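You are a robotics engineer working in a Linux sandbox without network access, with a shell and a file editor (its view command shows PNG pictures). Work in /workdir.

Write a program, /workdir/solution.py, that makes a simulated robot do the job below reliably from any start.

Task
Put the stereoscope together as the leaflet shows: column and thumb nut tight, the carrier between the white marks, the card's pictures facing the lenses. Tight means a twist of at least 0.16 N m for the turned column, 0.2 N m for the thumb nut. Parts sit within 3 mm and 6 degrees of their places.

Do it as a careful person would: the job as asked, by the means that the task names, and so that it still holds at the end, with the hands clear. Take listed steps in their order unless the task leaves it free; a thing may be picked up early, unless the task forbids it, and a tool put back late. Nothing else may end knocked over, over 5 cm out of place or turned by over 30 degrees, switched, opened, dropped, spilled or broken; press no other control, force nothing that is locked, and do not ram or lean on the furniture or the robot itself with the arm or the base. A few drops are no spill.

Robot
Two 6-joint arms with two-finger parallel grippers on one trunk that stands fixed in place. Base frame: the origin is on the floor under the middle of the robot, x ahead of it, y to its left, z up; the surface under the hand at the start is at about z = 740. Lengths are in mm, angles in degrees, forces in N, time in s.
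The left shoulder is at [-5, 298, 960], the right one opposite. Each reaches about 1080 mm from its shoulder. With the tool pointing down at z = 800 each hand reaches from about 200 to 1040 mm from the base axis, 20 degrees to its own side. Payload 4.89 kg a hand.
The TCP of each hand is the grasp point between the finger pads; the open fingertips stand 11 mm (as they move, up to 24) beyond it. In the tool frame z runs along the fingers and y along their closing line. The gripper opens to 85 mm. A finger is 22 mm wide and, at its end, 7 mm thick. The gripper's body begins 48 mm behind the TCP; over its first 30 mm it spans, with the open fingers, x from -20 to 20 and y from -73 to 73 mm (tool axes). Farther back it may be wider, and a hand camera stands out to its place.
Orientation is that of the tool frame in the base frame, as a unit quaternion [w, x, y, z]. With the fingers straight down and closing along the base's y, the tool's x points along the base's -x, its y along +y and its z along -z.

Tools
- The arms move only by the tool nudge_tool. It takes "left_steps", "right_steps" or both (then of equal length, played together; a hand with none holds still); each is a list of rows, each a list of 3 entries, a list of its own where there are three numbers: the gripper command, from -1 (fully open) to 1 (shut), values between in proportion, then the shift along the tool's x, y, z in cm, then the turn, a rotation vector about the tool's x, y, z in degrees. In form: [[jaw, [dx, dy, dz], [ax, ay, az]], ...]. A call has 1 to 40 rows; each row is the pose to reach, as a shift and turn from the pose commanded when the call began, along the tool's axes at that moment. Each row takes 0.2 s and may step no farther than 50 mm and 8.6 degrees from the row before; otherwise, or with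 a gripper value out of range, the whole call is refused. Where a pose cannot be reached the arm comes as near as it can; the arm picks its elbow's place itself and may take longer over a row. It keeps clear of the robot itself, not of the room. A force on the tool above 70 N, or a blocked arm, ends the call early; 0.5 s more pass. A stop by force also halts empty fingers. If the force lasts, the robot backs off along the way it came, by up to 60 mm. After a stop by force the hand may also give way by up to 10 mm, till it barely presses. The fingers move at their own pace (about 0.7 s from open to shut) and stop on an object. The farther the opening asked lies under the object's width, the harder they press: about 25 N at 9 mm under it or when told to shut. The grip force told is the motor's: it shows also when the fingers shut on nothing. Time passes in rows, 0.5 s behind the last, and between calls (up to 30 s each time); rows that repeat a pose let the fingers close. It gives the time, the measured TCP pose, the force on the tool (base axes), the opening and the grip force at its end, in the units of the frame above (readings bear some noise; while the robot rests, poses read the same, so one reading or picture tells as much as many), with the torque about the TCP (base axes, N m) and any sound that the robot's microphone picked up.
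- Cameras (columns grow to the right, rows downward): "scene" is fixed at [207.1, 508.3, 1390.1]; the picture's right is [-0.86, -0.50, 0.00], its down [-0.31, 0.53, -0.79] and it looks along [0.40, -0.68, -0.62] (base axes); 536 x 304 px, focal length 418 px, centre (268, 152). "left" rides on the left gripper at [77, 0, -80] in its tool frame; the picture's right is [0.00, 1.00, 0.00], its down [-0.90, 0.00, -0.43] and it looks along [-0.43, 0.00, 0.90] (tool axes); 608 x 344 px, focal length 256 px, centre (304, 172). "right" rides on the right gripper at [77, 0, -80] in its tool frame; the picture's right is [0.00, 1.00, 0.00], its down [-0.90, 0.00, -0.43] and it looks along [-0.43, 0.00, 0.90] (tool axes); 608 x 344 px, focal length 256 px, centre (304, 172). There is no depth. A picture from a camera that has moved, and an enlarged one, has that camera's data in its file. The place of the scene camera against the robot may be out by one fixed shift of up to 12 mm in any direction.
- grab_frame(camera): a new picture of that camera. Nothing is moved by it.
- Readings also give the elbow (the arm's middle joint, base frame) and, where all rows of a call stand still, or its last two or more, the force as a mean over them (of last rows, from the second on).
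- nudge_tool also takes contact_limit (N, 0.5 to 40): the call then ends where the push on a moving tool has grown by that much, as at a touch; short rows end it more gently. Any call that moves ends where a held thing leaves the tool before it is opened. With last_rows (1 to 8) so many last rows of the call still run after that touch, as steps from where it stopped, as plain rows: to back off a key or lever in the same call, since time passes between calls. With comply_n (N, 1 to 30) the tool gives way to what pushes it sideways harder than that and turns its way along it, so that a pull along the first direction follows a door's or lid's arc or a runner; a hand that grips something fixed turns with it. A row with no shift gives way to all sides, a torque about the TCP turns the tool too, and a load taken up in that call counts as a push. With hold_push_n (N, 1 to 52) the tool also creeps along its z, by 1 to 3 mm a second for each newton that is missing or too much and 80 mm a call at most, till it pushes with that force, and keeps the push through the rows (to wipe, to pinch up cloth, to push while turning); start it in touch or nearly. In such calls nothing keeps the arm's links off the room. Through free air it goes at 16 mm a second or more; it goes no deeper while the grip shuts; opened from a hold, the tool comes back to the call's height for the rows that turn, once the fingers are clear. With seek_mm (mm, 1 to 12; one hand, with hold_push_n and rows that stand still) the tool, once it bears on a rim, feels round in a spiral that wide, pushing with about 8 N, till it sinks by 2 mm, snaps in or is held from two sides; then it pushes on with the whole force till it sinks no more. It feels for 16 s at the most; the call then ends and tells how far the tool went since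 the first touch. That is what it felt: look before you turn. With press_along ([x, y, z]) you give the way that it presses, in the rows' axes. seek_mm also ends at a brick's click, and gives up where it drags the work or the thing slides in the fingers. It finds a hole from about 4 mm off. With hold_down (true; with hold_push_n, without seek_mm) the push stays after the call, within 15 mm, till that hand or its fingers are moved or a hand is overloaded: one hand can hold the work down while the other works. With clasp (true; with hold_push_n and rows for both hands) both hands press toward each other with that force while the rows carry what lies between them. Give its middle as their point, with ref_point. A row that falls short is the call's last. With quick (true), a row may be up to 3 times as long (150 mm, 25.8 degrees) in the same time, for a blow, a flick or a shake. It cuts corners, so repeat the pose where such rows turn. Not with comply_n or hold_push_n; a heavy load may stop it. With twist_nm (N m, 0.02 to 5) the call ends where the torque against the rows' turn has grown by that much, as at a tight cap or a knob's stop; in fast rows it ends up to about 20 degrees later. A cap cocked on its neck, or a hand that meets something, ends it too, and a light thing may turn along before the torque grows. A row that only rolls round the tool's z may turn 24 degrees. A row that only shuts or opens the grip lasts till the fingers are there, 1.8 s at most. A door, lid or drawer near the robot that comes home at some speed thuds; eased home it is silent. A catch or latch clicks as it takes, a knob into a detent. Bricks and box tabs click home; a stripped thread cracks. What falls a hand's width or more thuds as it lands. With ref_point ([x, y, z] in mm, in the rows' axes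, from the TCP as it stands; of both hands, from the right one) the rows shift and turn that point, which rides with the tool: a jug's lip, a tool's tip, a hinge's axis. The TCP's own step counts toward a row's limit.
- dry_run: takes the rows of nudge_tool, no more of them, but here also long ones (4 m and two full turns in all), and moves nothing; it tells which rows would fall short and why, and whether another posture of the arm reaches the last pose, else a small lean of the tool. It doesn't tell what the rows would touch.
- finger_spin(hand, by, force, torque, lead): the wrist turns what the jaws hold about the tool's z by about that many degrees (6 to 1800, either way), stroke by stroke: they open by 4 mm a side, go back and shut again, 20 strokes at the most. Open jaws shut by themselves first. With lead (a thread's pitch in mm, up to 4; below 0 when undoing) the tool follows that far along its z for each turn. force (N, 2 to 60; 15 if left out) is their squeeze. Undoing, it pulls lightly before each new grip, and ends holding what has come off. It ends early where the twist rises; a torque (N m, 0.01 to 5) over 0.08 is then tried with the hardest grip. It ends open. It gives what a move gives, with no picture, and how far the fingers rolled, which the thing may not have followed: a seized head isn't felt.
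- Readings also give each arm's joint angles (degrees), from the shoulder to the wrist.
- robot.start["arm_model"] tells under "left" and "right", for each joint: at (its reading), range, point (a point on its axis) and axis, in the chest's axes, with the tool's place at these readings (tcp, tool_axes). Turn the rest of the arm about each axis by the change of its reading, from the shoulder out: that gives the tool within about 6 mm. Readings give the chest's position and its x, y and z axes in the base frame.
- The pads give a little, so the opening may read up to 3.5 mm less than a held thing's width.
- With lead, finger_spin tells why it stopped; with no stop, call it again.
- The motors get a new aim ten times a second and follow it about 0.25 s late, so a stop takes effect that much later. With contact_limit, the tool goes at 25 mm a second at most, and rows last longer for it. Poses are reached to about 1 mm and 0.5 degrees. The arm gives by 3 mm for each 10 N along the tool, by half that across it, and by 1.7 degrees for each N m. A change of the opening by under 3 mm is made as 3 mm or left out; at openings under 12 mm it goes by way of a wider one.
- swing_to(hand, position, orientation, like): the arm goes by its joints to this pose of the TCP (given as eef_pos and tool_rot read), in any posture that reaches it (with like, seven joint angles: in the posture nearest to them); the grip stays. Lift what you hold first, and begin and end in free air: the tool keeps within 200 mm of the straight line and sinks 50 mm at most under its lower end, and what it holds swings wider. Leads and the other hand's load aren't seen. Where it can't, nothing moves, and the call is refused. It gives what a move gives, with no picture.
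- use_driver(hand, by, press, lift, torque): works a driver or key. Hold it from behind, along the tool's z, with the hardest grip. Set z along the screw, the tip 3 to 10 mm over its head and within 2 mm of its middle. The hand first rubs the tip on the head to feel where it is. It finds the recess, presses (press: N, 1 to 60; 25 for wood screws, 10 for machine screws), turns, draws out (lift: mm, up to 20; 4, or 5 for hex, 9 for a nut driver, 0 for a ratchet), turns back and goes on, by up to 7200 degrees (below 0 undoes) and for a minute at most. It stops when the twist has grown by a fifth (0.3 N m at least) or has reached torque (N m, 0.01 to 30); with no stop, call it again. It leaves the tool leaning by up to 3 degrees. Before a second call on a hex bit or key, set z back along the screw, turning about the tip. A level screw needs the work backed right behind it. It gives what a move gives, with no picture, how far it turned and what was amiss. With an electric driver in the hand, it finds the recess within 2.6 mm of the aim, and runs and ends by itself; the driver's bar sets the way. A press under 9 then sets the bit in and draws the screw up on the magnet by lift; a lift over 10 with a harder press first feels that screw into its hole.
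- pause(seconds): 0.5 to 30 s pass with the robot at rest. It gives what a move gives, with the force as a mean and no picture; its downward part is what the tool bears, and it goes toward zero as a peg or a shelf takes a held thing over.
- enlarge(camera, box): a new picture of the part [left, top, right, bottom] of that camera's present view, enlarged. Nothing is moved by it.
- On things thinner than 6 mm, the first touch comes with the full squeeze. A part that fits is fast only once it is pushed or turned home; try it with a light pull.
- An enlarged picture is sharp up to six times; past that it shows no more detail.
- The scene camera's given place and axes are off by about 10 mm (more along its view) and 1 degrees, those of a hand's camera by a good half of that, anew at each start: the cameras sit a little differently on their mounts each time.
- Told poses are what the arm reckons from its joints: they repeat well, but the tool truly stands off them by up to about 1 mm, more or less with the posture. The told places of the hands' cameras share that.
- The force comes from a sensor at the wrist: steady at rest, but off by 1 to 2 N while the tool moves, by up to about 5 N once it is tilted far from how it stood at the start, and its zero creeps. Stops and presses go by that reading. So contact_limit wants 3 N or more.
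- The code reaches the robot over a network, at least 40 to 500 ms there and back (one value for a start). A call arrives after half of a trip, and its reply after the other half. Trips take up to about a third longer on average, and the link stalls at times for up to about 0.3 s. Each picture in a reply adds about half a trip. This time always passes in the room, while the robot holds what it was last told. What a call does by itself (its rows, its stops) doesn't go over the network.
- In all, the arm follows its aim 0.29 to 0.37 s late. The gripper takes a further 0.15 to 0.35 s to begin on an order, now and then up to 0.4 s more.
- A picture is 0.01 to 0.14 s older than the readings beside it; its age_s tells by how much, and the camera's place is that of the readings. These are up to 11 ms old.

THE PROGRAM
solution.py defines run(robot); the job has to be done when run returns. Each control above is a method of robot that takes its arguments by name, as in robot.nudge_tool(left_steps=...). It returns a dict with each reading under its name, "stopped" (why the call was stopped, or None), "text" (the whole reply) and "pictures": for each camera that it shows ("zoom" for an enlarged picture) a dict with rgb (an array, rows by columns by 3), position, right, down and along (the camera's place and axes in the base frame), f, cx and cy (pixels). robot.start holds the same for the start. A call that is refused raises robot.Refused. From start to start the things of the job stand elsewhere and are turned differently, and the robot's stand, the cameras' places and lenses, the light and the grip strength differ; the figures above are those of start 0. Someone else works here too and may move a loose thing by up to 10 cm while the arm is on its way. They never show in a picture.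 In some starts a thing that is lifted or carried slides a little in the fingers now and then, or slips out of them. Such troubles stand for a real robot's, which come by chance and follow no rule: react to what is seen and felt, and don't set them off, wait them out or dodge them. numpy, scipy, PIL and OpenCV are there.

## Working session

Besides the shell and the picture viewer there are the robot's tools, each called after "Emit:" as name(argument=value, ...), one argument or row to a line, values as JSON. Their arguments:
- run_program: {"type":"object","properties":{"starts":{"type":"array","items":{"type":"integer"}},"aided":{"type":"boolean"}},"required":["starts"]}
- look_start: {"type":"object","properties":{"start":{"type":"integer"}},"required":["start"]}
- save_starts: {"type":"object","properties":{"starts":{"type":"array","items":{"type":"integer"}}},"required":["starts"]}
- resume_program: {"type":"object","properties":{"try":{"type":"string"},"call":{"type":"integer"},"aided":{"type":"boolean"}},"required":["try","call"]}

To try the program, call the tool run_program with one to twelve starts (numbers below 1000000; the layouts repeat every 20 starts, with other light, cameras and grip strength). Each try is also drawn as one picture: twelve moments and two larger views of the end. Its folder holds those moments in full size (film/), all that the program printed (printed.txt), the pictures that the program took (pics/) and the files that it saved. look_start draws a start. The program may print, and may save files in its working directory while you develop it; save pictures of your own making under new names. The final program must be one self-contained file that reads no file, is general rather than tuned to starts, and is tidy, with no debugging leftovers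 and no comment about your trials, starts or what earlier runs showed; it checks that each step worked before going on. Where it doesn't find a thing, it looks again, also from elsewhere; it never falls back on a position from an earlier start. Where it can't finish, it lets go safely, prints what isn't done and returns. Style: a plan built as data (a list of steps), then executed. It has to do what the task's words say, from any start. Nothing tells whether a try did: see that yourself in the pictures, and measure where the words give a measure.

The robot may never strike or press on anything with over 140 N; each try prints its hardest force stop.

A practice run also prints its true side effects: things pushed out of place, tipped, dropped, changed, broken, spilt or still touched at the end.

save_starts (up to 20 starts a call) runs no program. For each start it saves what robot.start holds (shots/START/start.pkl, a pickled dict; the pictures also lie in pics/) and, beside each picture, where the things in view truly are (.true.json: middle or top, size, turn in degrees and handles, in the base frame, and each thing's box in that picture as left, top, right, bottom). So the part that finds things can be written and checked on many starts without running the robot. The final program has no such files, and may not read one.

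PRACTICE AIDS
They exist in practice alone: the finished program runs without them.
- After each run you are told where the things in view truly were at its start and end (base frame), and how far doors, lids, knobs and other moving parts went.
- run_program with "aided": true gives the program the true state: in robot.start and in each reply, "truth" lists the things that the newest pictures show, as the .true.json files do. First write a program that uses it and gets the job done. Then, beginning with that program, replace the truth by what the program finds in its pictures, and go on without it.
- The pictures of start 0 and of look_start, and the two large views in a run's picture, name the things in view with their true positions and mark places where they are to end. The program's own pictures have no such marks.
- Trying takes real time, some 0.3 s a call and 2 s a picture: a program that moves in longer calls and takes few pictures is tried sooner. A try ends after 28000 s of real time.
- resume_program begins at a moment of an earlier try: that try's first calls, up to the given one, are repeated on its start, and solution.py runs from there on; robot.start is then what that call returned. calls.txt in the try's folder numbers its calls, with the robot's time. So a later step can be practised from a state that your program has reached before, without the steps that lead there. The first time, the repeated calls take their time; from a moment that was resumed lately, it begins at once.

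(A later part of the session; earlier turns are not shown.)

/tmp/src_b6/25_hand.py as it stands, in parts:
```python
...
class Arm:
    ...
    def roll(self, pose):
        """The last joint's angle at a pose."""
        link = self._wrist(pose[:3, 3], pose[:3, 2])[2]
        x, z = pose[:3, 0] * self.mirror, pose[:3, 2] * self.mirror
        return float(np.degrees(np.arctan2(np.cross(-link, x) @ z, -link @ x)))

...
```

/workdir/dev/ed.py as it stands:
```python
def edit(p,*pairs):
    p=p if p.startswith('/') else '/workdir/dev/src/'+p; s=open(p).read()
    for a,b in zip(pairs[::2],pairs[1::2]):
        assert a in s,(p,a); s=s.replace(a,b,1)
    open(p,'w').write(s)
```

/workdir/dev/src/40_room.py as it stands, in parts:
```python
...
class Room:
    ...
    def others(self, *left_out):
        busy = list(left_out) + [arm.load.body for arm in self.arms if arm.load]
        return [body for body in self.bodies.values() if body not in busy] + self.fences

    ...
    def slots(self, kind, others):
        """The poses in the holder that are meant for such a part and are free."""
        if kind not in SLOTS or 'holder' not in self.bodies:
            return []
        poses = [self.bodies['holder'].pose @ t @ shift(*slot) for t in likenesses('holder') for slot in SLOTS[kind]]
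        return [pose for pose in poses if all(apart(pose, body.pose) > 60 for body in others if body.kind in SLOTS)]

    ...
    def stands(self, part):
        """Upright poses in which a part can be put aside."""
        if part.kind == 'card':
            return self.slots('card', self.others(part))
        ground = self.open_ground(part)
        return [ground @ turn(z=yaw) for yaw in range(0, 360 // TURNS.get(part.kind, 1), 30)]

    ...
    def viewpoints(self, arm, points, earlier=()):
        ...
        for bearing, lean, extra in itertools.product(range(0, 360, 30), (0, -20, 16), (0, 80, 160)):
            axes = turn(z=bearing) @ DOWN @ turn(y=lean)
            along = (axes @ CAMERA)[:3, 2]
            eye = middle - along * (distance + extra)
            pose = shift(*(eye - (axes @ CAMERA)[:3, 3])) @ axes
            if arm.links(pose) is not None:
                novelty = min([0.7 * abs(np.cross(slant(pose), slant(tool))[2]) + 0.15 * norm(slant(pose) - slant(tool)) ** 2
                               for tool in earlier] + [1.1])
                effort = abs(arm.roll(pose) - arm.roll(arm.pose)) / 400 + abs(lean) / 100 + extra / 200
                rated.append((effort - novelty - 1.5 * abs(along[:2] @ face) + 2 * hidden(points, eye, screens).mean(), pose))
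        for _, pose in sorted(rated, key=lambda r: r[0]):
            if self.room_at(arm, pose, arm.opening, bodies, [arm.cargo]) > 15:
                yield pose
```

```bash
cd /workdir; cat dev/fk.sh; cat dev/fake.py; cat dev/e12.py; cat dev/e13.py; cat dev/st.py; cat dev/mk.py; cat dev/ed.py; cat dev/sum.sh
```

```text
#!/bin/bash
# fk.sh layouts...  (two at a time)
cp /tmp/sol.py /tmp/sol_$$.py
printf '%s\n' "$@" | xargs -P ${P:-2} -I{} sh -c "rm -rf /tmp/fake{}; OMP_NUM_THREADS=1 timeout 1500 python3 /workdir/dev/fake.py {} /tmp/sol_$$.py > /tmp/f{}.txt 2>&1"
for n in "$@"; do tail -n 12 /tmp/f$n.txt; done
"""Kinematic stand-in for the robot (development only). usage: fake.py layout [options]"""
import sys,os,pickle,json,runpy,time,glob
import numpy as np, cv2
from scipy.spatial.transform import Rotation
G={}; exec(compile(''.join(open(f).read() for f in sorted(glob.glob('/workdir/dev/src/[12]*.py'))),'fakesrc','exec'),G); globals().update({k:v for k,v in G.items() if not k.startswith('__')})
NAMES={'leaflet':'leaflet','iron foot':'foot','slide rail':'rail','eye hood':'hood','lens board':'board','framed lens':'lens','dividing fin':'fin','card carrier':'carrier','stereo card':'card','turned column':'column','thumb nut':'nut','slotted holder':'holder'}
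BACK={v:k for k,v in NAMES.items()}
COL=dict(wood=(72,50,38),brass=(100,78,33),iron=(52,48,48),steel=(190,190,190),tin=(175,170,165),felt=(105,60,58),pasteboard=(120,102,78),beech=(125,100,70),paper=(180,172,165),pad=(28,28,28))
def layout(s):
    T={}
    for f in glob.glob(f'/workdir/shots/{s%20}/pics/000_*.true.json'):
        for t in json.load(open(f))['things']: T[(t['name'],tuple(t['centre']))]=t
    f=f'/workdir/dev/truth{s%20}.json'
    if os.path.exists(f):
        for t in json.load(open(f)): T[(t['name'],tuple(t['centre']))]=t
    out=[]
    for t in T.values():
        if t['name'] in NAMES:
            k=NAMES[t['name']]; sh=SHAPES[k]; P=shift(*t['centre'])@turn(z=t['yaw']+(90 if k in('holder','leaflet') else 0))
            if t['tilt']>45: P=P@turn(y=t['tilt'])
            P=P@shift(*-sh.middle); low=apply(P,sh.corners)[:,2].min()
            out.append(Body(sh,shift(z=(746 if k in('lens','card') else 740)-low)@P,k))
    ks=[b.kind for b in out]
    if 'holder' not in ks: out.append(Body(SHAPES['holder'],out[ks.index('card')].pose@shift(-35,0,-6),'holder'))
    if 'leaflet' not in ks:
        r=out[ks.index('rail')].pose[:3,3]; out.append(Body(SHAPES['leaflet'],shift(max(r[0]+45,870),-230,740),'leaflet'))
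    return out
class Fake:
    class Refused(Exception): pass
    def __init__(s,n,events=()):
        s.rng=np.random.default_rng(n); s.bodies=layout(n); st=pickle.load(open(f'/workdir/shots/{n%20}/start.pkl','rb'))
        s.wall={4:-625,6:-625,12:-625,5:-675,17:-675}.get(n%20,-575); s.t=0; s.pressed=None; s.calls=0; s.pics=0; s.events=list(events); s.fixed={}; s.turned={}; s.warn=set()
        s.start=st; link=Link(s); s.arms={k:Arm(link,k) for k in('left','right')}
        s.pose={k:a.pose for k,a in s.arms.items()}; s.open=dict(left=85.,right=85.); s.held=dict(left=None,right=None); s.grip={}; s.tz=0
        s.mount={k:from_vector(s.rng.normal(size=6)*[3,3,3,.3,.3,.3]) for k in s.pose}
        pics={k:s.render(k) for k in s.pose}; s.start=dict(st,**s.reply()); s.start['pictures']=dict(st['pictures'],**pics)
    def reply(s,stopped=None,**k):
        s.calls+=1; s.t+=0.5; r=dict(stopped=stopped,text=str(stopped or ''),time_s=round(s.t,1),pictures={})
        for a,p in s.pose.items():
            x,y,z,w=Rotation.from_matrix(p[:3,:3]).as_quat()
            r.update({a+'_eef_pos':p[:3,3].round(1).tolist(),a+'_tool_rot':np.round([w,x,y,z],3).tolist(),a+'_opening':round(s.open[a],1),a+'_wrist_force':[0,0,0],a+'_mean force':[0,0,0],a+'_ft_torque':[0,0,s.tz]})
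        r['truth']=[dict(name=BACK[b.kind],centre=b.middle.round().tolist(),tilt=round(angle(b.pose[:3,2],UP)),yaw=round(heading(b.pose[:3,1])-90-(90 if b.kind in('holder','leaflet') else 0))) for b in s.bodies]
        r.update(k); return r
    def render(s,side,box=None):
        p0=s.start['pictures'][side]; f,c=p0['f'],np.array([304.,172.])
        if box: z=608/(box[2]-box[0]); f,c=f*z,(c-box[:2])*z
        told=s.pose[side]@CAMERA; cam=told@s.mount[side]; back=inv(cam); S=2
        im=np.zeros((344*S,608*S,3),np.uint8); im[:]=(112,114,116)
        def draw(pts,col):
            L=apply(back,pts)
            if (L[:,2]<5).any():
                out=[]
                for a,b in zip(L,np.roll(L,-1,0)):
                    if a[2]>=5: out.append(a)
                    if (a[2]>=5)!=(b[2]>=5): out.append(a+(b-a)*(5-a[2])/(b[2]-a[2]))
                if len(out)<3: return
                L=np.array(out)
            px=np.clip((c+f*L[:,:2]/L[:,2:])*S-.5,-1e5,1e5); cv2.fillConvexPoly(im,np.rint(px*16).astype(np.int32),tuple(map(float,col)),8,4)
        draw(np.array([(0,s.wall,740),(1400,s.wall,740),(1400,s.wall,1800),(0,s.wall,1800)]),(78,92,75))
        items=[]; h=s.open[side]/2; tip=fingertip(2*h)
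        fingers=Body(type('S',(),dict(pieces=[p for p in pad_pieces(h,tip)])),s.pose[side])
        for b in s.bodies+[fingers]:
            eye=apply(inv(b.pose),cam[:3,3])
            for p in b.shape.pieces:
                top=apply(b.pose,p.points)[:,2]
                items.append(((round(top.min()/2)+(999 if b is s.held[side] else 0),-norm(p.middle-eye)) if b is not fingers else (top.min()/2+(0 if s.held[side] is not None else 99),0),b,p,eye))
        for _,b,p,eye in sorted(items,key=lambda i:i[0]):
            for t,n in zip(p.triangles,p.normals):
                if n@(eye-t[0])>0:
                    col=np.array(COL[p.material],float)
                    draw(apply(b.pose,t),np.clip(col*(0.8+0.38*(b.pose[:3,:3]@n)@unit(np.array([-.4,.3,.8]))),0,255))
            if b.kind=='card' and eye[0]<-1: draw(apply(b.pose,[(-.8,-80,13),(-.8,80,13),(-.8,80,33),(-.8,-80,33)]),(18,22,28))
            if b.kind=='rail' and p is b.shape.pieces[0] and eye[2]>12:
                for x in(80,120): draw(apply(b.pose,[(x-1,-15,12),(x+1,-15,12),(x+1,15,12),(x-1,15,12)]),(230,230,230))
                draw(apply(b.pose,circle(4.5,12)),(20,15,10))
        im=cv2.resize(im,(608,344),interpolation=cv2.INTER_AREA).astype(float)+s.rng.normal(0,2,(344,608,3)); s.pics+=1
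        return dict(rgb=np.clip(im,0,255).astype(np.uint8),position=told[:3,3].tolist(),right=told[:3,0].tolist(),down=told[:3,1].tolist(),along=told[:3,2].tolist(),f=f,cx=c[0],cy=c[1])
    def grab_frame(s,camera): return s.reply(pictures={camera:s.render(camera)})
    def enlarge(s,camera,box):
        assert 0<=box[0]<box[2]<=608 and 0<=box[1]<box[3]<=344,box
        return s.reply(pictures={'zoom':s.render(camera,box)})
    def pause(s,seconds): s.t+=seconds; return s.reply()
    def seats(s,part):
        for st in PLAN:
            if st.part.split()[0]==part.kind:
                for b in s.bodies:
                    if b.kind==st.base: yield st,b,b.pose@shift(*st.seat)
    def floor(s,part,pose,slack=1.0):
        """how far the part is above what stops it"""
        for st,b,seat in s.seats(part):
            d=norm((pose-seat)[:2,3]); h=pose[2,3]-seat[2,3]
            if d<12 and -20<h<st.depth+30 and pose[2,2]>.98:
                if d>slack and h>st.depth-1.6: return h-st.depth,None
                return h-(max(0,3.6-s.turned.get(part.kind,0)/288) if st.twist else 0),(st,b,seat)
        return apply(pose,part.shape.corners)[:,2].min()-740,None
    def say(s,m):
        if m not in s.warn: s.warn.add(m); print('FAKE:',m,'call',s.calls)
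    def nudge_tool(s,left_steps=None,right_steps=None,contact_limit=None,quick=False,hold_push_n=None,seek_mm=None,twist_nm=None,ref_point=(0,0,0),press_along=None,**k):
        side='left' if left_steps else 'right'; rows=left_steps or right_steps; json.dumps(rows); assert not k,k
        if not 1<=len(rows)<=40: raise s.Refused('rows')
        o=s.pose[side]; ref=shift(*ref_point); poses=[o@ref@from_vector(np.r_[np.array(r[1])*10,r[2]])@inv(ref) for r in rows]
        for a,b,r in zip([o]+poses,poses,rows):
            v=to_vector(inv(a)@b); m=3 if quick else 1
            if norm(v[:3])>50*m or norm(v[3:])>(max(24,8.6*m) if norm(v[3:5])<.01 else 8.6*m) or abs(r[0])>1: raise s.Refused(f'step {v}')
        stopped=None; s.t+=0.5; drop=0
        for p,r in zip(poses,rows):
            s.t+=0.2; part=s.held[side]; p=shift(z=-drop)@p; was=s.pose[side]
            if abs(s.arms[side].roll(p))>175: s.say('roll limit'); break
            if part is not None:
                h,on=s.floor(part,p@s.grip[side],4 if seek_mm else 3 if hold_push_n else 1)
                if on and (h<on[0].depth-2 or seek_mm):
                    d=(on[2]-p@s.grip[side])[:2,3]; p=shift(*d)@p
                if (hold_push_n or (h<.5 and norm(np.array(r[1]))==0)) and on and on[0].twist:
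                    dz=to_vector(inv(was)@p)[5]; s.turned[part.kind]=s.turned.get(part.kind,0)+dz; s.tz=round(.03+max(0,s.turned[part.kind]-1037)*.013,2)
                    if twist_nm and s.tz>twist_nm: stopped='the torque grew by the amount asked'
                if h<0 or hold_push_n:
                    p=shift(z=-h)@p; drop+=h
                    if contact_limit: stopped='the force on the tool changed by as much as was asked'
                    elif h<-2 and not hold_push_n: s.say(f'{part.kind} pressed by {h:.1f}')
                part.pose=p@s.grip[side]
                for b in s.bodies:
                    if b is not part and not(on or any(b is q for _,q,_ in s.seats(part))) and b.kind!='holder' and norm(b.middle-part.middle)<b.shape.radius+part.shape.radius:
                        if b.shape.distance(apply(inv(b.pose)@part.pose,part.shape.skin[::7])).min()<-.7: s.say(f'{part.kind} hits {b.kind}')
            elif hold_push_n:
                if s.pressed: s.pressed.pose=p@inv(was)@s.pressed.pose
            else: s.pressed=None
            s.pose[side]=p; want=42.5*(1-r[0])
            if abs(want-s.open[side])>1: s.fingers(side,want)
            balls=placed(p,hand_balls(round(s.open[side]))); L=s.arms[side].links(p)
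            if L is None: s.say('beyond the joints')
            else: balls=np.vstack([balls,L])
            if (balls[:,2]-balls[:,3]).min()<739.5: s.say('hand hits table')
            if (balls[:,1]-balls[:,3]).min()<s.wall: s.say('arm hits wall')
            for b in s.bodies:
                if contact_limit==3 and part is None and b.clearance(balls)<.5:
                    s.pressed=b; stopped='the force on the tool changed by as much as was asked'; print('FAKE presses on',b.kind)
                elif b is not s.held[side] and b.clearance(balls)<-1.2:
                    s.say(f'hand hits {b.kind}')
                    if contact_limit: stopped='the force on the tool changed by as much as was asked'
            for e in list(s.events):
                m=e(s,side)
                if m: s.events.remove(e); stopped=m if isinstance(m,str) else stopped
            if stopped: break
        if seek_mm: stopped='it sank and bears again'; s.t+=3
        if not stopped and s.held[side] is None: s.pose[side]=s.pose[side]@from_vector(s.rng.normal(size=6)*[.25,.25,.2,.03,.03,.03])
        return s.reply(stopped)
    def fingers(s,side,want):
        p=s.pose[side]; part=s.held[side]
        if part is not None:
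            if want>s.open[side]:
                s.held[side]=None; s.open[side]=want; s.tz=0; s.t+=1; h,on=s.floor(part,part.pose,3)
                if h>6: s.say(f'{part.kind} let go {h:.0f} above its rest')
                part.pose=shift(z=-h)@part.pose
                if on: part.pose=shift(*on[2][:2,3],part.pose[2,3])@turn(z=heading(part.pose[:3,0])); s.fixed[id(part)]=on[0].part
            return
        s.t+=1
        if want<s.open[side]:
            tip=fingertip(min(s.open[side],want+20))
            def inside(b):
                q=apply(inv(p)@b.pose,np.vstack([b.shape.skin,b.shape.at])); return q[(abs(q[:,0])<11)&(q[:,2]<tip)&(q[:,2]>tip-37)&(abs(q[:,1])<s.open[side]/2+.5)]
            for b,q in sorted(((b,inside(b)) for b in s.bodies),key=lambda r:-np.ptp(r[1][:,1]) if len(r[1])>3 else 0):
                if len(q)>3 and np.ptp(q[:,1])>want:
                    if b.kind not in('nut','column'):
                        ax=max([sg*b.pose[:3,i] for i in range(3) for sg in SIDES],key=lambda a:a@p[:3,1]); c=apply(p,q.mean(0))
                        b.pose=shift(*c)@frame(axes=Rotation.align_vectors([p[:3,1]],[ax])[0].as_matrix())@shift(*-c)@b.pose; q=inside(b)
                    b.pose=p@shift(y=-(q[:,1].max()+q[:,1].min())/2)@inv(p)@b.pose
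                    s.held[side],s.grip[side],s.open[side]=b,inv(p)@b.pose,max(1.9,np.ptp(q[:,1])-1); s.fixed.pop(id(b),0); return
        s.open[side]=want
def pad_pieces(h,tip):
    for sd in SIDES:
        yield Piece([(a*x,sd*y,z) for a in SIDES for y in (h+.1,h+6.9) for x,z in [(10.85,tip-37),(10.85,tip-3),(9.95,tip-.9),(7.85,tip)]],'pad')
if __name__=='__main__':
    os.makedirs(f'/tmp/fake{sys.argv[1]}',exist_ok=True); os.chdir(f'/tmp/fake{sys.argv[1]}')
    ev=[]
    if len(sys.argv)>3:
        exec(open('/workdir/dev/events.py').read()); ev=[eval(a) for a in sys.argv[3:]]
    r=Fake(int(sys.argv[1]),ev); t=time.time()
    try: runpy.run_path(sys.argv[2])['run'](r)
    finally: print('FAKE END',sys.argv[1],'placed',len(r.fixed),'sim',round(r.t),'calls',r.calls,'pics',r.pics,'cpu',round(time.time()-t),sorted(r.warn))

def run(robot):
    b=restore(robot,BLOB); b.handled=b.pending.part
    global ATTEMPTS; ATTEMPTS=6
    n=len(b.done)+STEPS_MORE; del PLAN[n:]; b.inspect=lambda:None
    try: b.work()
    finally: b.finish()
STEPS_MORE=1

DROPS=collections.Counter(DROP_PLAN)
_go=Bench.go
def _dgo(self,arm,goals,**options):
    goals=list(goals); load=arm.load
    if load and goals and load.hold.fitting and DROPS[self.handled]>0 and load.body is self.bodies[self.handled] and not getattr(self,'restaging',0):
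        route=self.room.route(arm,goals[0])
        if route and len(route)>3:
            DROPS[self.handled]-=1; rng=np.random.default_rng(int(abs(arm.pose[:3,3]).sum()*100)); k=int(rng.integers(2,len(route)+1))
            if k>2: arm.move(route[:k-2])
            moves=[to_vector(inv(arm.commanded)@p) for p in (route+[route[-1]]*3)[k-2:k+2]]
            arm.aim=min(85,load.hold.width+14); arm.send(moves); arm.set_fingers(0)
            log('>>>> DROP',self.handled,f'row {k}/{len(route)}',(arm.pose@load.grip)[:3,3].round())
            raise Trouble(f'the {load.body.kind} was dropped')
    return _go(self,arm,goals,**options)
Bench.go=_dgo
_restage=Job.restage
def _drestage(self,step):
    self.restaging=1
    if step.part=='card' and globals().get('STOP_CARD'): raise StopIteration
    try: return _restage(self,step)
    finally: self.restaging=0
Job.restage=_drestage
def run(robot):
    global ATTEMPTS; ATTEMPTS=8
    b=restore(robot,BLOB) if 'BLOB' in globals() else Job(robot); b.inspect=lambda:None
    try:
        while True:
            b.work(); st=b.pending
            if st is None or st.part in('column','rail','board','carrier','card'): break
            log('>>>> SKIP',st.part); PLAN.remove(st); del STEPS[st.part]
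    except StopIteration: pass
    finally: b.finish()
# load a state for offline planning:  j=load(path)
import sys,glob,pickle,time,os
os.makedirs('/tmp/st',exist_ok=True); os.chdir('/tmp/st')
exec(compile(''.join(open(f).read() for f in sorted(glob.glob('/workdir/dev/src/[0-9]*.py')))+open('/workdir/dev/harness.py').read(),'src','exec'))
def load(p):
    class R: start=pickle.load(open('/workdir/shots/1/start.pkl','rb')); Refused=Exception
    return restore(R,open(p,'rb').read())
def G(g): return None if g is None else f'{g.arm.side} {HOLDS_OF(g)} lean {g.lean} cost {g.cost:.2f} end={g.end[:3,3].round()} yaw {heading(g.end[:3,0]):.0f} tilt {angle(g.end[:3,2],UP):.0f}'
def HOLDS_OF(g): return (g.hold.point,g.hold.reach)
# mk.py [-o out] [experiment.py ...] [state.pkl]  -> solution.py ; mk.py final
import sys,glob,pickle
a=sys.argv[1:]; out='/workdir/solution.py'
if a[:1]==['-o']: out=a[1]; a=a[2:]
s=''.join(open(f).read() for f in sorted(glob.glob('/workdir/dev/src/[0-9]*.py')))
if a!=['final']:
    s+=open('/workdir/dev/harness.py').read()
    for f in a: s+=open(f).read() if f.endswith('.py') else f'\nBLOB={open(f,"rb").read()!r}\n'
open(out,'w').write(s); compile(s,'s','exec')
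def edit(p,*pairs):
    p=p if p.startswith('/') else '/workdir/dev/src/'+p; s=open(p).read()
    for a,b in zip(pairs[::2],pairs[1::2]):
        assert a in s,(p,a); s=s.replace(a,b,1)
    open(p,'w').write(s)
#!/bin/bash
# short digest of a run's log
grep -v "^    call" $1/log.txt | grep ">>>>\|find_fallen\|lower\|feel\|fits.*False\|====\|####\|grip#\|stages\|drag\|bearing\|take:" | cut -c1-${W:-215} | sed 's/  */ /g; s/-0\. /0 /g; s/ 0\. / 0 /g'
```

```bash
cd /workdir; python3 dev/mk.py -o /tmp/sol.py; time dev/fk.sh 13 19; ls runs/040_start133/*.pkl; tail -30 runs/040_start133/printed.txt
```

```text
The stereoscope is put together.
FAKE END 13 placed 10 sim 705 calls 354 pics 117 cpu 145 []
The stereoscope is put together.
FAKE END 19 placed 10 sim 758 calls 378 pics 124 cpu 150 []
runs/040_start133/state_023_column.pkl
runs/040_start133/state_068_rail.pkl
runs/040_start133/state_094_nut.pkl
runs/040_start133/state_117_nut.pkl
runs/040_start133/state_185_hood.pkl
runs/040_start133/state_221_board.pkl
runs/040_start133/state_248_lens1.pkl
runs/040_start133/state_268_trouble.pkl
runs/040_start133/state_315_lens1.pkl
runs/040_start133/state_346_lens2.pkl
runs/040_start133/state_366_lens2.pkl
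runs/040_start133/state_386_lens2.pkl
runs/040_start133/state_405_trouble.pkl
runs/040_start133/state_430_lens2.pkl
runs/040_start133/state_450_lens2.pkl
runs/040_start133/state_475_fin.pkl
runs/040_start133/state_497_trouble.pkl
runs/040_start133/state_530_fin.pkl
runs/040_start133/state_555_fin.pkl
runs/040_start133/state_582_carrier.pkl
runs/040_start133/state_603_trouble.pkl
runs/040_start133/state_643_carrier.pkl
runs/040_start133/state_671_card.pkl
runs/040_start133/state_690_trouble.pkl
runs/040_start133/state_712_card.pkl
runs/040_start133/tcps.pkl
lens 1: the lens was dropped
lens 2: the lens was dropped
fin: the fin was dropped
carrier: the carrier was dropped
card: the card was dropped
Not done: card
real	2m31.680s
user	4m44.056s
sys	0m0.941s
```

```bash
cd /workdir; ls runs/040_start133 | grep -v "^fit\|state" ; tail -40 runs/040_start133/log.txt | cut -c1-220; ls runs/040_start133/film
```

```text
calls.txt
film
film.png
log.txt
pics
printed.txt
solution.py
tcps.pkl
  take: right (0, 0, 78) reach 20 lean 12 cost 1.04 opening 2.0 share 0.72 TRUE-in-tool=[-6.1 -0.2 36.9] est=[-7.1  0.  37.3] T-6/0 est-6/0 
    call686 t=1791.2 r  {} pos=[812.1, -439.3, 876.3] F=[1.5, -0.1, -1.5] T=-0.04 o=2.0  
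    call687 t=1792.8 r pause {'seconds': 0.8} pos=[812.1, -439.3, 876.2] F=[1.4, -0.3, -1.5] T=-0.04 o=2.0  
  weigh: 1.29 
    call688 t=1794.4 r  {} pos=[812.2, -439.2, 906.7] F=[1.2, -0.3, -1.1] T=-0.04 o=2.0  
    call689 t=1796.2 r  {} pos=[811.9, -439.3, 1030.0] F=[0.9, -0.4, -0.8] T=-0.03 o=16.0  ['heard: thud']
    call690 t=1798.2 r  {} pos=[811.9, -439.3, 1030.0] F=[1.0, -0.3, -0.7] T=-0.03 o=0.0  
>>>> DROP card row 3/16 [ 812. -440.  948.]
  grip#122 card share=0.68/0.72 change=[ 0. -0.  0.  0. -0.  0.] seen-grip=[-0.4 -0.1  0.1 -0.   0.5 -0. ] TRUE-in-tool=[-56.8  46.4 267.1] est=[-7.1  0.  37.3] T85/90 est-6/0
#### card: the card was dropped
    call691 t=1799.4 r  {} pos=[811.9, -439.3, 1029.9] F=[1.0, -0.1, -0.9] T=-0.03 o=0.0  
    call692 t=1803.1 r  {'quick': True} pos=[449.9, -149.8, 1100.0] F=[0.6, 0.2, 0.1] T=0.0 o=0.0  
    call694 t=1806.1 r  {'quick': True} pos=[449.7, -350.1, 1100.2] F=[0.8, 1.0, 0.4] T=0.02 o=0.0  
    call696 t=1809.2 r  {'quick': True} pos=[701.0, -320.4, 1099.1] F=[1.0, 0.2, -0.1] T=0.01 o=0.0  
    call698 t=1811.7 r  {'quick': True} pos=[789.8, -279.6, 1099.1] F=[0.9, 0.0, 0.3] T=0.01 o=0.0  
    call700 t=1814.9 r  {'quick': True} pos=[720.2, -250.5, 1099.4] F=[0.9, 0.7, -0.1] T=0.0 o=0.0  
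    call702 t=1819.1 r  {'quick': True} pos=[720.5, -20.3, 1099.2] F=[0.6, -0.1, 0.0] T=0.0 o=0.0  
    call704 t=1823.5 r  {'quick': True} pos=[619.7, 150.5, 1099.9] F=[1.0, 0.0, 0.1] T=0.0 o=0.0  
    call706 t=1826.6 r  {'quick': True} pos=[450.4, 59.7, 1100.3] F=[1.5, 0.5, 0.0] T=0.0 o=0.0  
  examine foot n=8 e=0.70 c=0.68 d=[ 0.3  0.2 -0.6 -0.   0.1 -0.4] at=[ 617.9 -187.   739.4] yaw=-14.2 tilt=0.1 ERR=[ 1.9  0.  -0.6] T-33/0
  follow_rail: at=[ 618.3 -186.8  860. ] yaw=-3.9 tilt=0.0 ERR=[ 1.3 -0.5  0. ] T-4/0 cpu=4.9
  examine holder n=8 e=0.61 c=0.43 d=[ 1.  -0.1  0.4 -0.1 -0.2  0.1] at=[ 777.9 -436.8  740.4] yaw=-6.5 tilt=0.2
  examine leaflet n=8 e=0.61 c=0.67 d=[ 0.1  0.  -0.   0.  -0.  -0. ] at=[ 955.9 -218.1  740. ] yaw=-0.3 tilt=0.0
  examine card n=8 e=0.25 c=0.72 facing=1.53 d=[  -3.7    5.5   -0.3    3.4    0.3 -179.6] at=[ 809.7 -434.9  745.7] yaw=173.9 tilt=2.2 ERR=[43.   0.1 33.1] T85/90
  examine card n=8 e=0.17 c=0.85 facing=1.87 d=[ 2.4 -0.  -0.3  1.8 -0.   0.4] at=[ 740.8 -432.6  745.7] yaw=174.0 tilt=1.8 ERR=[-24.    3.8  33.2] T85/90
  examine card n=8 e=0.19 c=0.66 facing=0.00 d=[ 7.5 -2.5 -0.2 -0.9 -0.6 -0.8] at=[ 726.4 -195.7  883.8] yaw=-5.1 tilt=1.1 ERR=[-39.  240.  171.3] T85/90
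  examine card n=8 e=0.45 c=0.77 facing=1.25 d=[ -0.4  -2.    0.4   1.1   0.2 180. ] at=[ 237.9 -367.   741.2] yaw=2.1 tilt=90.7 ERR=[-482.6   68.1  -16.3] T85/90
  examine card n=8 e=0.51 c=0.77 facing=1.46 d=[ -0.8   2.2  -0.5   1.   -0.5 178.4] at=[ 327.  -268.2  741.6] yaw=-112.7 tilt=90.7 ERR=[-482.5  167.   -15.9] T85/90
  examine card n=8 e=0.57 c=0.74 facing=1.75 d=[  0.7   1.9   0.7  -2.5   0.  179.8] at=[ 238.2 -168.1  740.1] yaw=172.8 tilt=88.4 ERR=[-482.3  266.9  -15.6] T85/90
    call708 t=1843.6 r  {'quick': True} pos=[820.6, -425.5, 878.1] F=[0.9, -0.1, -0.5] T=-0.02 o=0.0  
  examine card n=8 e=0.71 c=0.89 facing=5.84 d=[ -0.5   0.9  -1.2  -0.4  -1.1 179.7] at=[ 810.  -438.8  757.3] yaw=-61.8 tilt=89.8 ERR=[0.8 1.2 0.5] T85/90
  examine card n=8 e=0.65 c=0.89 facing=6.33 d=[  -1.5   -0.4    1.1  -10.     1.4 -179.3] at=[ 722.2 -426.4  758.5] yaw=177.7 tilt=82.3 ERR=[1.  3.6 7.5] T85/90
  examine card n=8 e=0.65 c=0.89 facing=5.87 d=[  8.5   1.7  -0.6 -10.   -1.4 179.3] at=[ 809.8 -436.5  770.5] yaw=177.7 tilt=97.8 ERR=[1.  3.6 7.5] T85/90
  examine card n=8 e=0.63 c=0.89 facing=6.33 d=[  9.2  -0.9  -1.5 -11.    3.7 173.4] at=[ 722.2 -426.3  758.5] yaw=179.3 tilt=82.6 ERR=[1.  3.6 7.2] T85/90
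  examine card n=8 e=0.69 c=0.90 facing=6.26 d=[  11.2   -7.7   -1.9    0.4    1.  -173. ] at=[ 720.6 -437.6  757.6] yaw=166.9 tilt=89.7 ERR=[-0.2 -7.5  0.9] T85/90
  find_fallen: card e=0.71 c=0.89 at=[ 810.  -438.8  757.3] yaw=-61.8 tilt=89.8 ERR=[0.8 1.2 0.5] T85/90 cpu=10.4
  survey: wall -578.0 mount [ 0.47  3.96 -5.66 -0.42  0.08 -0.07] cpu=22.1
===== card t 1843.6 call 712
    call713 t=1859.2 r  {'quick': True} pos=[380.2, -340.4, 1130.0] F=[1.1, -0.2, -0.1] T=0.01 o=0.0  
#### Not done: card
00_0s.png
01_79s.png
02_119s.png
03_177s.png
04_295s.png
05_412s.png
06_631s.png
07_866s.png
08_1147s.png
09_1374s.png
10_1619s.png
11_1859s.png
```

View /workdir/start0/pics/000_scene.png

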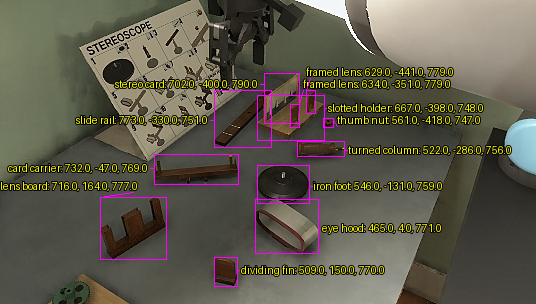

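```bash
cd /workdir; cp -r dev/src /tmp/src_b7; python3 - <<'E'
exec(open('dev/ed.py').read())
edit('40_room.py',"""            return self.slots('card', self.others(part))
""","""            return self.slots('card', [])[:1]
""",
"""                effort = abs(arm.roll(pose) - arm.roll(arm.pose)) / 400 + abs(lean) / 100 + extra / 200
""","""                effort = abs(arm.roll(pose) - arm.roll(arm.pose)) / 400 + abs(lean) / 100 + extra / 200
                effort += 0.6 * (novelty < 0.03)
""")
E
python3 dev/mk.py
```

```text
(no output)
```

Emit:
run_program(
  starts=[140,141,142,143,144,145,146,147],
  aided=true,
)

```text
start 140: the program ran to its end; ended at 1028 s after 455 calls; force stops 0; side effects: none; picture: runs/041_start140/film.png
truly, at the start (base frame, mm): iron foot middle [546.0, -131.0, 759.0], turned -17.0 degrees; slide rail middle [773.0, -330.0, 751.0], turned 94.0 degrees; eye hood middle [465.0, 4.0, 771.0], turned -102.0 degrees; lens board middle [716.0, 164.0, 777.0], turned -14.0 degrees; framed lens middle [634.0, -351.0, 779.0], turned -4.0 degrees; framed lens middle [629.0, -441.0, 779.0], turned -4.0 degrees; dividing fin middle [509.0, 150.0, 770.0], turned 17.0 degrees; card carrier middle [732.0, -47.0, 769.0], turned 130.0 degrees; stereo card middle [702.0, -400.0, 790.0], turned -4.0 degrees; turned column middle [522.0, -286.0, 756.0], turned -145.0 degrees; thumb nut middle [561.0, -418.0, 747.0], turned -113.0 degrees; slotted holder middle [667.0, -398.0, 748.0], turned -94.0 degrees; new wheel middle [555.0, 325.0, 764.0], turned -90.0 degrees; peg board middle [630.0, 325.0, 752.0], turned -90.0 degrees; corroded wheel middle [705.0, 325.0, 764.0], turned -90.0 degrees
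truly, at the end (base frame, mm): iron foot middle [546.0, -131.0, 759.0], turned -17.0 degrees; slide rail middle [550.0, -122.0, 871.0], turned 69.0 degrees; eye hood middle [504.0, -243.0, 903.0], turned 69.0 degrees; lens board middle [516.0, -211.0, 909.0], turned -110.0 degrees; framed lens middle [487.0, -201.0, 925.0], turned 68.0 degrees; framed lens middle [545.0, -222.0, 925.0], turned 69.0 degrees; dividing fin middle [528.0, -181.0, 902.0], turned 69.0 degrees; card carrier middle [583.0, -38.0, 889.0], turned 69.0 degrees; stereo card middle [582.0, -39.0, 929.0], turned 69.0 degrees; turned column middle [546.0, -131.0, 825.0], turned -144.0 degrees; thumb nut middle [546.0, -131.0, 879.0], turned 54.0 degrees; knurled nut middle [610.0, 502.0, 831.0], turned -90.0 degrees; new wheel middle [555.0, 325.0, 764.0], turned -90.0 degrees; escape wheel middle [601.0, 537.0, 805.0], turned -90.0 degrees; dial bridge middle [610.0, 590.0, 830.0], turned -90.0 degrees; third wheel middle [616.0, 566.0, 798.0], turned -90.0 degrees
The stereoscope is put together.

start 141: the program ran to its end; ended at 836 s after 352 calls; force stops 0; side effects: none; picture: runs/041_start141/film.png
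truly, at the start (base frame, mm): iron foot middle [572.0, -172.0, 759.0], turned -26.0 degrees; slide rail middle [912.0, -205.0, 751.0], turned -90.0 degrees; eye hood middle [574.0, 179.0, 771.0], turned 109.0 degrees; lens board middle [798.0, -88.0, 777.0], turned -51.0 degrees; framed lens middle [737.0, -399.0, 779.0], turned -11.0 degrees; framed lens middle [719.0, -487.0, 779.0], turned -11.0 degrees; dividing fin middle [748.0, -218.0, 770.0], turned 87.0 degrees; card carrier middle [827.0, 80.0, 769.0], turned -27.0 degrees; stereo card middle [797.0, -457.0, 790.0], turned -11.0 degrees; turned column middle [632.0, -306.0, 799.0], turned -74.0 degrees; thumb nut middle [534.0, -302.0, 747.0], turned -98.0 degrees; new wheel middle [655.0, 325.0, 764.0], turned -90.0 degrees; peg board middle [730.0, 325.0, 752.0], turned -90.0 degrees; corroded wheel middle [805.0, 325.0, 764.0], turned -90.0 degrees
truly, at the end (base frame, mm): iron foot middle [572.0, -172.0, 759.0], turned -26.0 degrees; slide rail middle [569.0, -163.0, 871.0], turned 111.0 degrees; eye hood middle [616.0, -283.0, 903.0], turned 111.0 degrees; lens board middle [603.0, -251.0, 909.0], turned -69.0 degrees; dividing fin middle [591.0, -222.0, 902.0], turned -69.0 degrees; card carrier middle [536.0, -79.0, 889.0], turned -69.0 degrees; stereo card middle [536.0, -79.0, 929.0], turned 111.0 degrees; turned column middle [572.0, -172.0, 825.0], turned 116.0 degrees; thumb nut middle [572.0, -172.0, 879.0], turned 64.0 degrees
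The stereoscope is put together.

start 142: the program ran to its end; ended at 939 s after 410 calls; force stops 0; side effects: none; picture: runs/041_start142/film.png
truly, at the start (base frame, mm): iron foot middle [747.0, -136.0, 759.0], turned 157.0 degrees; slide rail middle [903.0, -69.0, 751.0], turned -92.0 degrees; eye hood middle [580.0, -178.0, 771.0], turned -88.0 degrees; lens board middle [632.0, 65.0, 777.0], turned -97.0 degrees; framed lens middle [751.0, -371.0, 779.0], turned 12.0 degrees; framed lens middle [770.0, -459.0, 779.0], turned 12.0 degrees; dividing fin middle [782.0, 11.0, 770.0], turned 74.0 degrees; card carrier middle [844.0, 79.0, 769.0], turned 1.0 degrees; stereo card middle [829.0, -401.0, 790.0], turned 12.0 degrees; turned column middle [610.0, -271.0, 799.0], turned -122.0 degrees; thumb nut middle [679.0, -419.0, 747.0], turned -104.0 degrees; new wheel middle [655.0, 325.0, 764.0], turned -90.0 degrees
truly, at the end (base frame, mm): iron foot middle [747.0, -136.0, 759.0], turned 156.0 degrees; slide rail middle [757.0, -140.0, 871.0], turned -26.0 degrees; eye hood middle [641.0, -84.0, 903.0], turned -26.0 degrees; lens board middle [671.0, -99.0, 909.0], turned -25.0 degrees; framed lens middle [683.0, -71.0, 925.0], turned 155.0 degrees; framed lens middle [657.0, -127.0, 925.0], turned 155.0 degrees; dividing fin middle [699.0, -113.0, 902.0], turned -26.0 degrees; card carrier middle [837.0, -179.0, 889.0], turned -26.0 degrees; stereo card middle [837.0, -179.0, 929.0], turned -26.0 degrees; turned column middle [747.0, -136.0, 825.0], turned 42.0 degrees; thumb nut middle [747.0, -136.0, 879.0], turned 91.0 degrees
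lens 1: the right arm was stopped (stopped in row 10 (right hand): the held thing left the tool; the commanded pose is now the measured one)
The stereoscope is put together.

start 143: the program ran to its end; ended at 755 s after 352 calls; force stops 0; side effects: none; picture: runs/041_start143/film.png
truly, at the start (base frame, mm): iron foot middle [620.0, -138.0, 759.0], turned -173.0 degrees; slide rail middle [805.0, -185.0, 751.0], turned -94.0 degrees; eye hood middle [405.0, 22.0, 771.0], turned 138.0 degrees; lens board middle [601.0, -28.0, 777.0], turned 91.0 degrees; framed lens middle [650.0, -341.0, 779.0], turned -5.0 degrees; framed lens middle [643.0, -431.0, 779.0], turned -5.0 degrees; dividing fin middle [629.0, 55.0, 770.0], turned 24.0 degrees; card carrier middle [735.0, 98.0, 769.0], turned -5.0 degrees; stereo card middle [716.0, -392.0, 790.0], turned -5.0 degrees; turned column middle [485.0, -239.0, 799.0], turned -104.0 degrees; thumb nut middle [619.0, -238.0, 747.0], turned 64.0 degrees; new wheel middle [555.0, 325.0, 764.0], turned -90.0 degrees; slotted holder middle [681.0, -389.0, 748.0], turned -95.0 degrees; peg board middle [630.0, 325.0, 752.0], turned -90.0 degrees; corroded wheel middle [705.0, 325.0, 764.0], turned -90.0 degrees
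truly, at the end (base frame, mm): iron foot middle [620.0, -138.0, 759.0], turned -173.0 degrees; slide rail middle [611.0, -137.0, 871.0], turned 178.0 degrees; eye hood middle [740.0, -143.0, 903.0], turned 177.0 degrees; lens board middle [706.0, -141.0, 909.0], turned 178.0 degrees; framed lens middle [705.0, -172.0, 925.0], turned 178.0 degrees; dividing fin middle [674.0, -141.0, 902.0], turned -2.0 degrees; card carrier middle [521.0, -134.0, 889.0], turned -2.0 degrees; stereo card middle [521.0, -134.0, 929.0], turned 178.0 degrees; turned column middle [620.0, -138.0, 825.0], turned 63.0 degrees; thumb nut middle [620.0, -138.0, 879.0], turned -153.0 degrees; new wheel middle [555.0, 325.0, 764.0], turned -90.0 degrees
The stereoscope is put together.

start 144: the program ran to its end; ended at 717 s after 351 calls; force stops 0; side effects: none; picture: runs/041_start144/film.png
truly, at the start (base frame, mm): iron foot middle [608.0, -160.0, 759.0], turned 177.0 degrees; slide rail middle [853.0, -179.0, 751.0], turned -93.0 degrees; eye hood middle [552.0, -28.0, 771.0], turned -58.0 degrees; lens board middle [670.0, 114.0, 777.0], turned 129.0 degrees; framed lens middle [697.0, -420.0, 779.0], turned -4.0 degrees; framed lens middle [690.0, -509.0, 779.0], turned -4.0 degrees; dividing fin middle [764.0, -116.0, 770.0], turned 8.0 degrees; card carrier middle [770.0, 99.0, 769.0], turned 0.0 degrees; stereo card middle [763.0, -470.0, 790.0], turned -4.0 degrees; turned column middle [478.0, -252.0, 799.0], turned -58.0 degrees; thumb nut middle [594.0, -304.0, 747.0], turned -115.0 degrees; new wheel middle [605.0, 275.0, 764.0], turned -90.0 degrees; peg board middle [680.0, 275.0, 752.0], turned -90.0 degrees; corroded wheel middle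 [755.0, 275.0, 764.0], turned -90.0 degrees; slotted holder middle [728.0, -467.0, 748.0], turned -94.0 degrees; leaflet middle [998.0, -167.0, 873.0], turned -89.0 degrees
truly, at the end (base frame, mm): iron foot middle [608.0, -159.0, 759.0], turned 176.0 degrees; slide rail middle [619.0, -160.0, 871.0], turned -8.0 degrees; eye hood middle [491.0, -142.0, 903.0], turned -7.0 degrees; lens board middle [525.0, -147.0, 909.0], turned 172.0 degrees; framed lens middle [530.0, -116.0, 925.0], turned 172.0 degrees; framed lens middle [520.0, -178.0, 925.0], turned 172.0 degrees; dividing fin middle [557.0, -151.0, 902.0], turned -7.0 degrees; card carrier middle [708.0, -173.0, 889.0], turned -8.0 degrees; stereo card middle [708.0, -172.0, 929.0], turned -8.0 degrees; turned column middle [608.0, -159.0, 825.0], turned 106.0 degrees; thumb nut middle [608.0, -159.0, 879.0], turned 52.0 degrees; knurled nut middle [660.0, 452.0, 831.0], turned -90.0 degrees; escape wheel middle [651.0, 487.0, 805.0], turned -90.0 degrees; dial bridge middle [660.0, 540.0, 830.0], turned -90.0 degrees; new wheel middle [605.0, 275.0, 764.0], turned -90.0 degrees
The stereoscope is put together.

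start 145: the program ran to its end; ended at 819 s after 383 calls; force stops 0; side effects: none; picture: runs/041_start145/film.png
truly, at the start (base frame, mm): iron foot middle [697.0, -358.0, 759.0], turned 96.0 degrees; slide rail middle [408.0, -213.0, 751.0], turned 93.0 degrees; eye hood middle [604.0, 31.0, 771.0], turned -157.0 degrees; lens board middle [723.0, -188.0, 777.0], turned -99.0 degrees; framed lens middle [668.0, -497.0, 779.0], turned -7.0 degrees; framed lens middle [656.0, -587.0, 779.0], turned -7.0 degrees; dividing fin middle [391.0, -452.0, 770.0], turned 143.0 degrees; card carrier middle [759.0, 49.0, 769.0], turned 139.0 degrees; stereo card middle [732.0, -551.0, 790.0], turned -7.0 degrees; turned column middle [515.0, -322.0, 799.0], turned -55.0 degrees; thumb nut middle [511.0, -399.0, 747.0], turned -115.0 degrees; new wheel middle [555.0, 225.0, 764.0], turned -90.0 degrees; peg board middle [630.0, 225.0, 752.0], turned -90.0 degrees; corroded wheel middle [705.0, 225.0, 764.0], turned -90.0 degrees; slotted holder middle [697.0, -547.0, 748.0], turned -97.0 degrees
truly, at the end (base frame, mm): iron foot middle [697.0, -358.0, 759.0], turned 95.0 degrees; slide rail middle [706.0, -356.0, 871.0], turned 12.0 degrees; eye hood middle [580.0, -382.0, 903.0], turned 11.0 degrees; lens board middle [614.0, -376.0, 909.0], turned -169.0 degrees; framed lens middle [608.0, -345.0, 925.0], turned 11.0 degrees; framed lens middle [620.0, -406.0, 925.0], turned 11.0 degrees; dividing fin middle [645.0, -369.0, 902.0], turned -168.0 degrees; card carrier middle [795.0, -338.0, 889.0], turned 11.0 degrees; stereo card middle [795.0, -338.0, 929.0], turned 11.0 degrees; turned column middle [697.0, -358.0, 825.0], turned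 125.0 degrees; thumb nut middle [697.0, -358.0, 879.0], turned 150.0 degrees; knurled nut middle [610.0, 402.0, 831.0], turned -90.0 degrees; dial bridge middle [610.0, 490.0, 830.0], turned -90.0 degrees; escape wheel middle [601.0, 437.0, 805.0], turned -90.0 degrees; third wheel middle [616.0, 466.0, 798.0], turned -90.0 degrees; new wheel middle [555.0, 225.0, 764.0], turned -90.0 degrees
board: the right arm was stopped (stopped in row 5 (right hand): the held thing left the tool; the commanded pose is now the measured one)
The stereoscope is put together.

start 146: the program ran to its end; ended at 1885 s after 810 calls; force stops 0; side effects: none; picture: runs/041_start146/film.png
truly, at the start (base frame, mm): iron foot middle [748.0, -240.0, 759.0], turned -156.0 degrees; slide rail middle [880.0, -245.0, 751.0], turned -90.0 degrees; eye hood middle [589.0, -85.0, 771.0], turned -68.0 degrees; lens board middle [959.0, 13.0, 777.0], turned -171.0 degrees; framed lens middle [774.0, -469.0, 779.0], turned 4.0 degrees; framed lens middle [780.0, -559.0, 779.0], turned 4.0 degrees; dividing fin middle [807.0, -11.0, 770.0], turned 67.0 degrees; card carrier middle [869.0, 38.0, 769.0], turned 5.0 degrees; stereo card middle [847.0, -510.0, 790.0], turned 4.0 degrees; turned column middle [681.0, -367.0, 799.0], turned -70.0 degrees; thumb nut middle [566.0, -444.0, 747.0], turned -96.0 degrees; new wheel middle [655.0, 275.0, 764.0], turned -90.0 degrees; peg board middle [730.0, 275.0, 752.0], turned -90.0 degrees; corroded wheel middle [805.0, 275.0, 764.0], turned -90.0 degrees
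truly, at the end (base frame, mm): iron foot middle [748.0, -240.0, 759.0], turned -157.0 degrees; slide rail middle [755.0, -234.0, 871.0], turned 37.0 degrees; eye hood middle [652.0, -311.0, 903.0], turned 37.0 degrees; lens board middle [679.0, -292.0, 909.0], turned -143.0 degrees; framed lens middle [661.0, -267.0, 925.0], turned 36.0 degrees; framed lens middle [697.0, -317.0, 925.0], turned 37.0 degrees; dividing fin middle [705.0, -272.0, 902.0], turned 37.0 degrees; card carrier middle [827.0, -181.0, 889.0], turned 36.0 degrees; stereo card middle [490.0, -124.0, 741.0], turned -171.0 degrees; turned column middle [748.0, -240.0, 825.0], turned 115.0 degrees; thumb nut middle [748.0, -240.0, 879.0], turned 60.0 degrees
carrier: the right arm was stopped (stopped in row 5 (right hand): the held thing left the tool; the commanded pose is now the measured one)
card: the right arm was stopped (stopped in row 6 (right hand): the held thing left the tool; the commanded pose is now the measured one)
Not done: card

start 147: the program ran to its end; ended at 941 s after 397 calls; force stops 0; side effects: none; picture: runs/041_start147/film.png
truly, at the start (base frame, mm): iron foot middle [467.0, -174.0, 759.0], turned 63.0 degrees; slide rail middle [801.0, -373.0, 751.0], turned 92.0 degrees; eye hood middle [519.0, 59.0, 771.0], turned -134.0 degrees; lens board middle [355.0, -73.0, 777.0], turned 3.0 degrees; framed lens middle [657.0, -396.0, 779.0], turned -3.0 degrees; framed lens middle [652.0, -486.0, 779.0], turned -3.0 degrees; dividing fin middle [531.0, 155.0, 770.0], turned -4.0 degrees; card carrier middle [719.0, -18.0, 769.0], turned 59.0 degrees; stereo card middle [725.0, -445.0, 790.0], turned -3.0 degrees; turned column middle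 [613.0, -291.0, 756.0], turned -1.0 degrees; thumb nut middle [569.0, -406.0, 747.0], turned -92.0 degrees; new wheel middle [555.0, 325.0, 764.0], turned -90.0 degrees; peg board middle [630.0, 325.0, 752.0], turned -90.0 degrees; corroded wheel middle [705.0, 325.0, 764.0], turned -90.0 degrees; slotted holder middle [690.0, -443.0, 748.0], turned -93.0 degrees
truly, at the end (base frame, mm): iron foot middle [467.0, -174.0, 759.0], turned 63.0 degrees; slide rail middle [470.0, -164.0, 871.0], turned 74.0 degrees; eye hood middle [434.0, -288.0, 903.0], turned 74.0 degrees; lens board middle [443.0, -255.0, 909.0], turned -106.0 degrees; framed lens middle [414.0, -247.0, 925.0], turned 73.0 degrees; framed lens middle [472.0, -264.0, 925.0], turned 74.0 degrees; dividing fin middle [453.0, -225.0, 902.0], turned 74.0 degrees; card carrier middle [496.0, -78.0, 889.0], turned 74.0 degrees; stereo card middle [496.0, -76.0, 929.0], turned 74.0 degrees; turned column middle [467.0, -174.0, 825.0], turned -30.0 degrees; thumb nut middle [467.0, -174.0, 879.0], turned 71.0 degrees; new wheel middle [555.0, 325.0, 764.0], turned -90.0 degrees
nut: the right arm was stopped (stopped in row 5 (right hand): the held thing left the tool; the commanded pose is now the measured one)
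The stereoscope is put together.
```

```bash
cd /workdir; W=200 dev/sum.sh runs/041_start146 | tail -40; ls runs/041_start146/*.pkl | tail -20
```

```text
===== card t 1332.5 call 576
 stages: 0 [] 
 drag: right at [ 729. -460. 768.] z [ 0 0. -1.] way [-147.12 29.26 0 ] 
 find_fallen: card e=0.84 c=0.64 at=[ 612.9 -449.5 742.9] yaw=64.8 tilt=89.8 ERR=[ 1.5 -0.1 2.1] T-14/90 
===== card t 1398.5 call 601
 stages: 0 [] 
 drag: right at [ 568. -452. 768.] z [ 0 0. -1.] way [-83.34 124.72 0 ] 
 find_fallen: card e=0.79 c=0.58 at=[ 530.8 -326.1 743.6] yaw=-88.8 tilt=90.0 ERR=[1.4 0.1 2.6] T-177/90 
===== card t 1456.3 call 626
 stages: 0 [] 
 drag: right at [ 486. -329. 768.] z [ 0 0. -1.] way [-11.71 58.85 0 ] 
 find_fallen: card e=0.80 c=0.56 at=[ 519.1 -268.2 743.8] yaw=174.5 tilt=90.2 ERR=[0.7 0.1 2.6] T-178/90 
===== card t 1513.8 call 651
 stages: 0 [] 
 drag: right at [ 474. -271. 769.] z [ 0 0. -1.] way [11.71 58.85 0 ] 
 find_fallen: card e=0.81 c=0.52 at=[ 480.1 -153. 743.5] yaw=38.3 tilt=90.4 ERR=[ 1.5 -0.1 2.2] T-37/90 
===== card t 1570.7 call 676
 stages: 0 [] 
 drag: right at [ 525. -150. 768.] z [ 0 0. -1.] way [11.71 58.85 0 ] 
 find_fallen: card e=0.81 c=0.54 at=[491.8 -96.2 743.3] yaw=60.9 tilt=90.3 ERR=[ 1.2 -0.3 2.1] T9/90 
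===== card t 1628.0 call 701
 stages: 0 [] 
 drag: right at [537. -93. 768.] z [ 0 0. -1.] way [-49.89 -33.33 0 ] 
 find_fallen: card e=0.82 c=0.55 at=[ 444.4 -127.9 743.5] yaw=109.7 tilt=89.9 ERR=[0.8 0.1 2.6] T168/90 
===== card t 1681.4 call 726
 stages: 0 [] 
 drag: right at [ 489. -125. 769.] z [ 0 0. -1.] way [49.89 33.33 0 ] 
 find_fallen: card e=0.81 c=0.53 at=[494.1 -94.7 743.3] yaw=53.7 tilt=90.4 ERR=[ 1.6 -0.8 2. ] T4/90 
===== card t 1737.8 call 751
 stages: 0 [] 
 drag: right at [539. -92. 768.] z [ 0 0. -1.] way [-49.89 -33.33 0 ] 
 find_fallen: card e=0.81 c=0.51 at=[ 446.6 -126.7 743.7] yaw=72.0 tilt=90.2 ERR=[ 1. -0.8 2.5] T1/90 
===== card t 1794.4 call 776
 stages: 0 [] 
 drag: right at [ 491. -124. 768.] z [ 0 0. -1.] way [49.89 33.33 0 ] 
 find_fallen: card e=0.81 c=0.54 at=[495.9 -94.8 743.4] yaw=58.7 tilt=90.3 ERR=[ 1.3 -0.1 2.2] T3/90 
===== card t 1849.5 call 801
 stages: 0 [] 
 drag: right at [541. -92. 768.] z [ 0 0. -1.] way [-49.89 -33.33 0 ] 
#### Not done: card
runs/041_start146/state_341_trouble.pkl
runs/041_start146/state_358_carrier.pkl
runs/041_start146/state_383_card.pkl
runs/041_start146/state_402_trouble.pkl
runs/041_start146/state_427_card.pkl
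runs/041_start146/state_452_card.pkl
runs/041_start146/state_485_card.pkl
runs/041_start146/state_518_card.pkl
runs/041_start146/state_551_card.pkl
runs/041_start146/state_576_card.pkl
runs/041_start146/state_601_card.pkl
runs/041_start146/state_626_card.pkl
runs/041_start146/state_651_card.pkl
runs/041_start146/state_676_card.pkl
runs/041_start146/state_701_card.pkl
runs/041_start146/state_726_card.pkl
runs/041_start146/state_751_card.pkl
runs/041_start146/state_776_card.pkl
runs/041_start146/state_801_card.pkl
runs/041_start146/tcps.pkl
```

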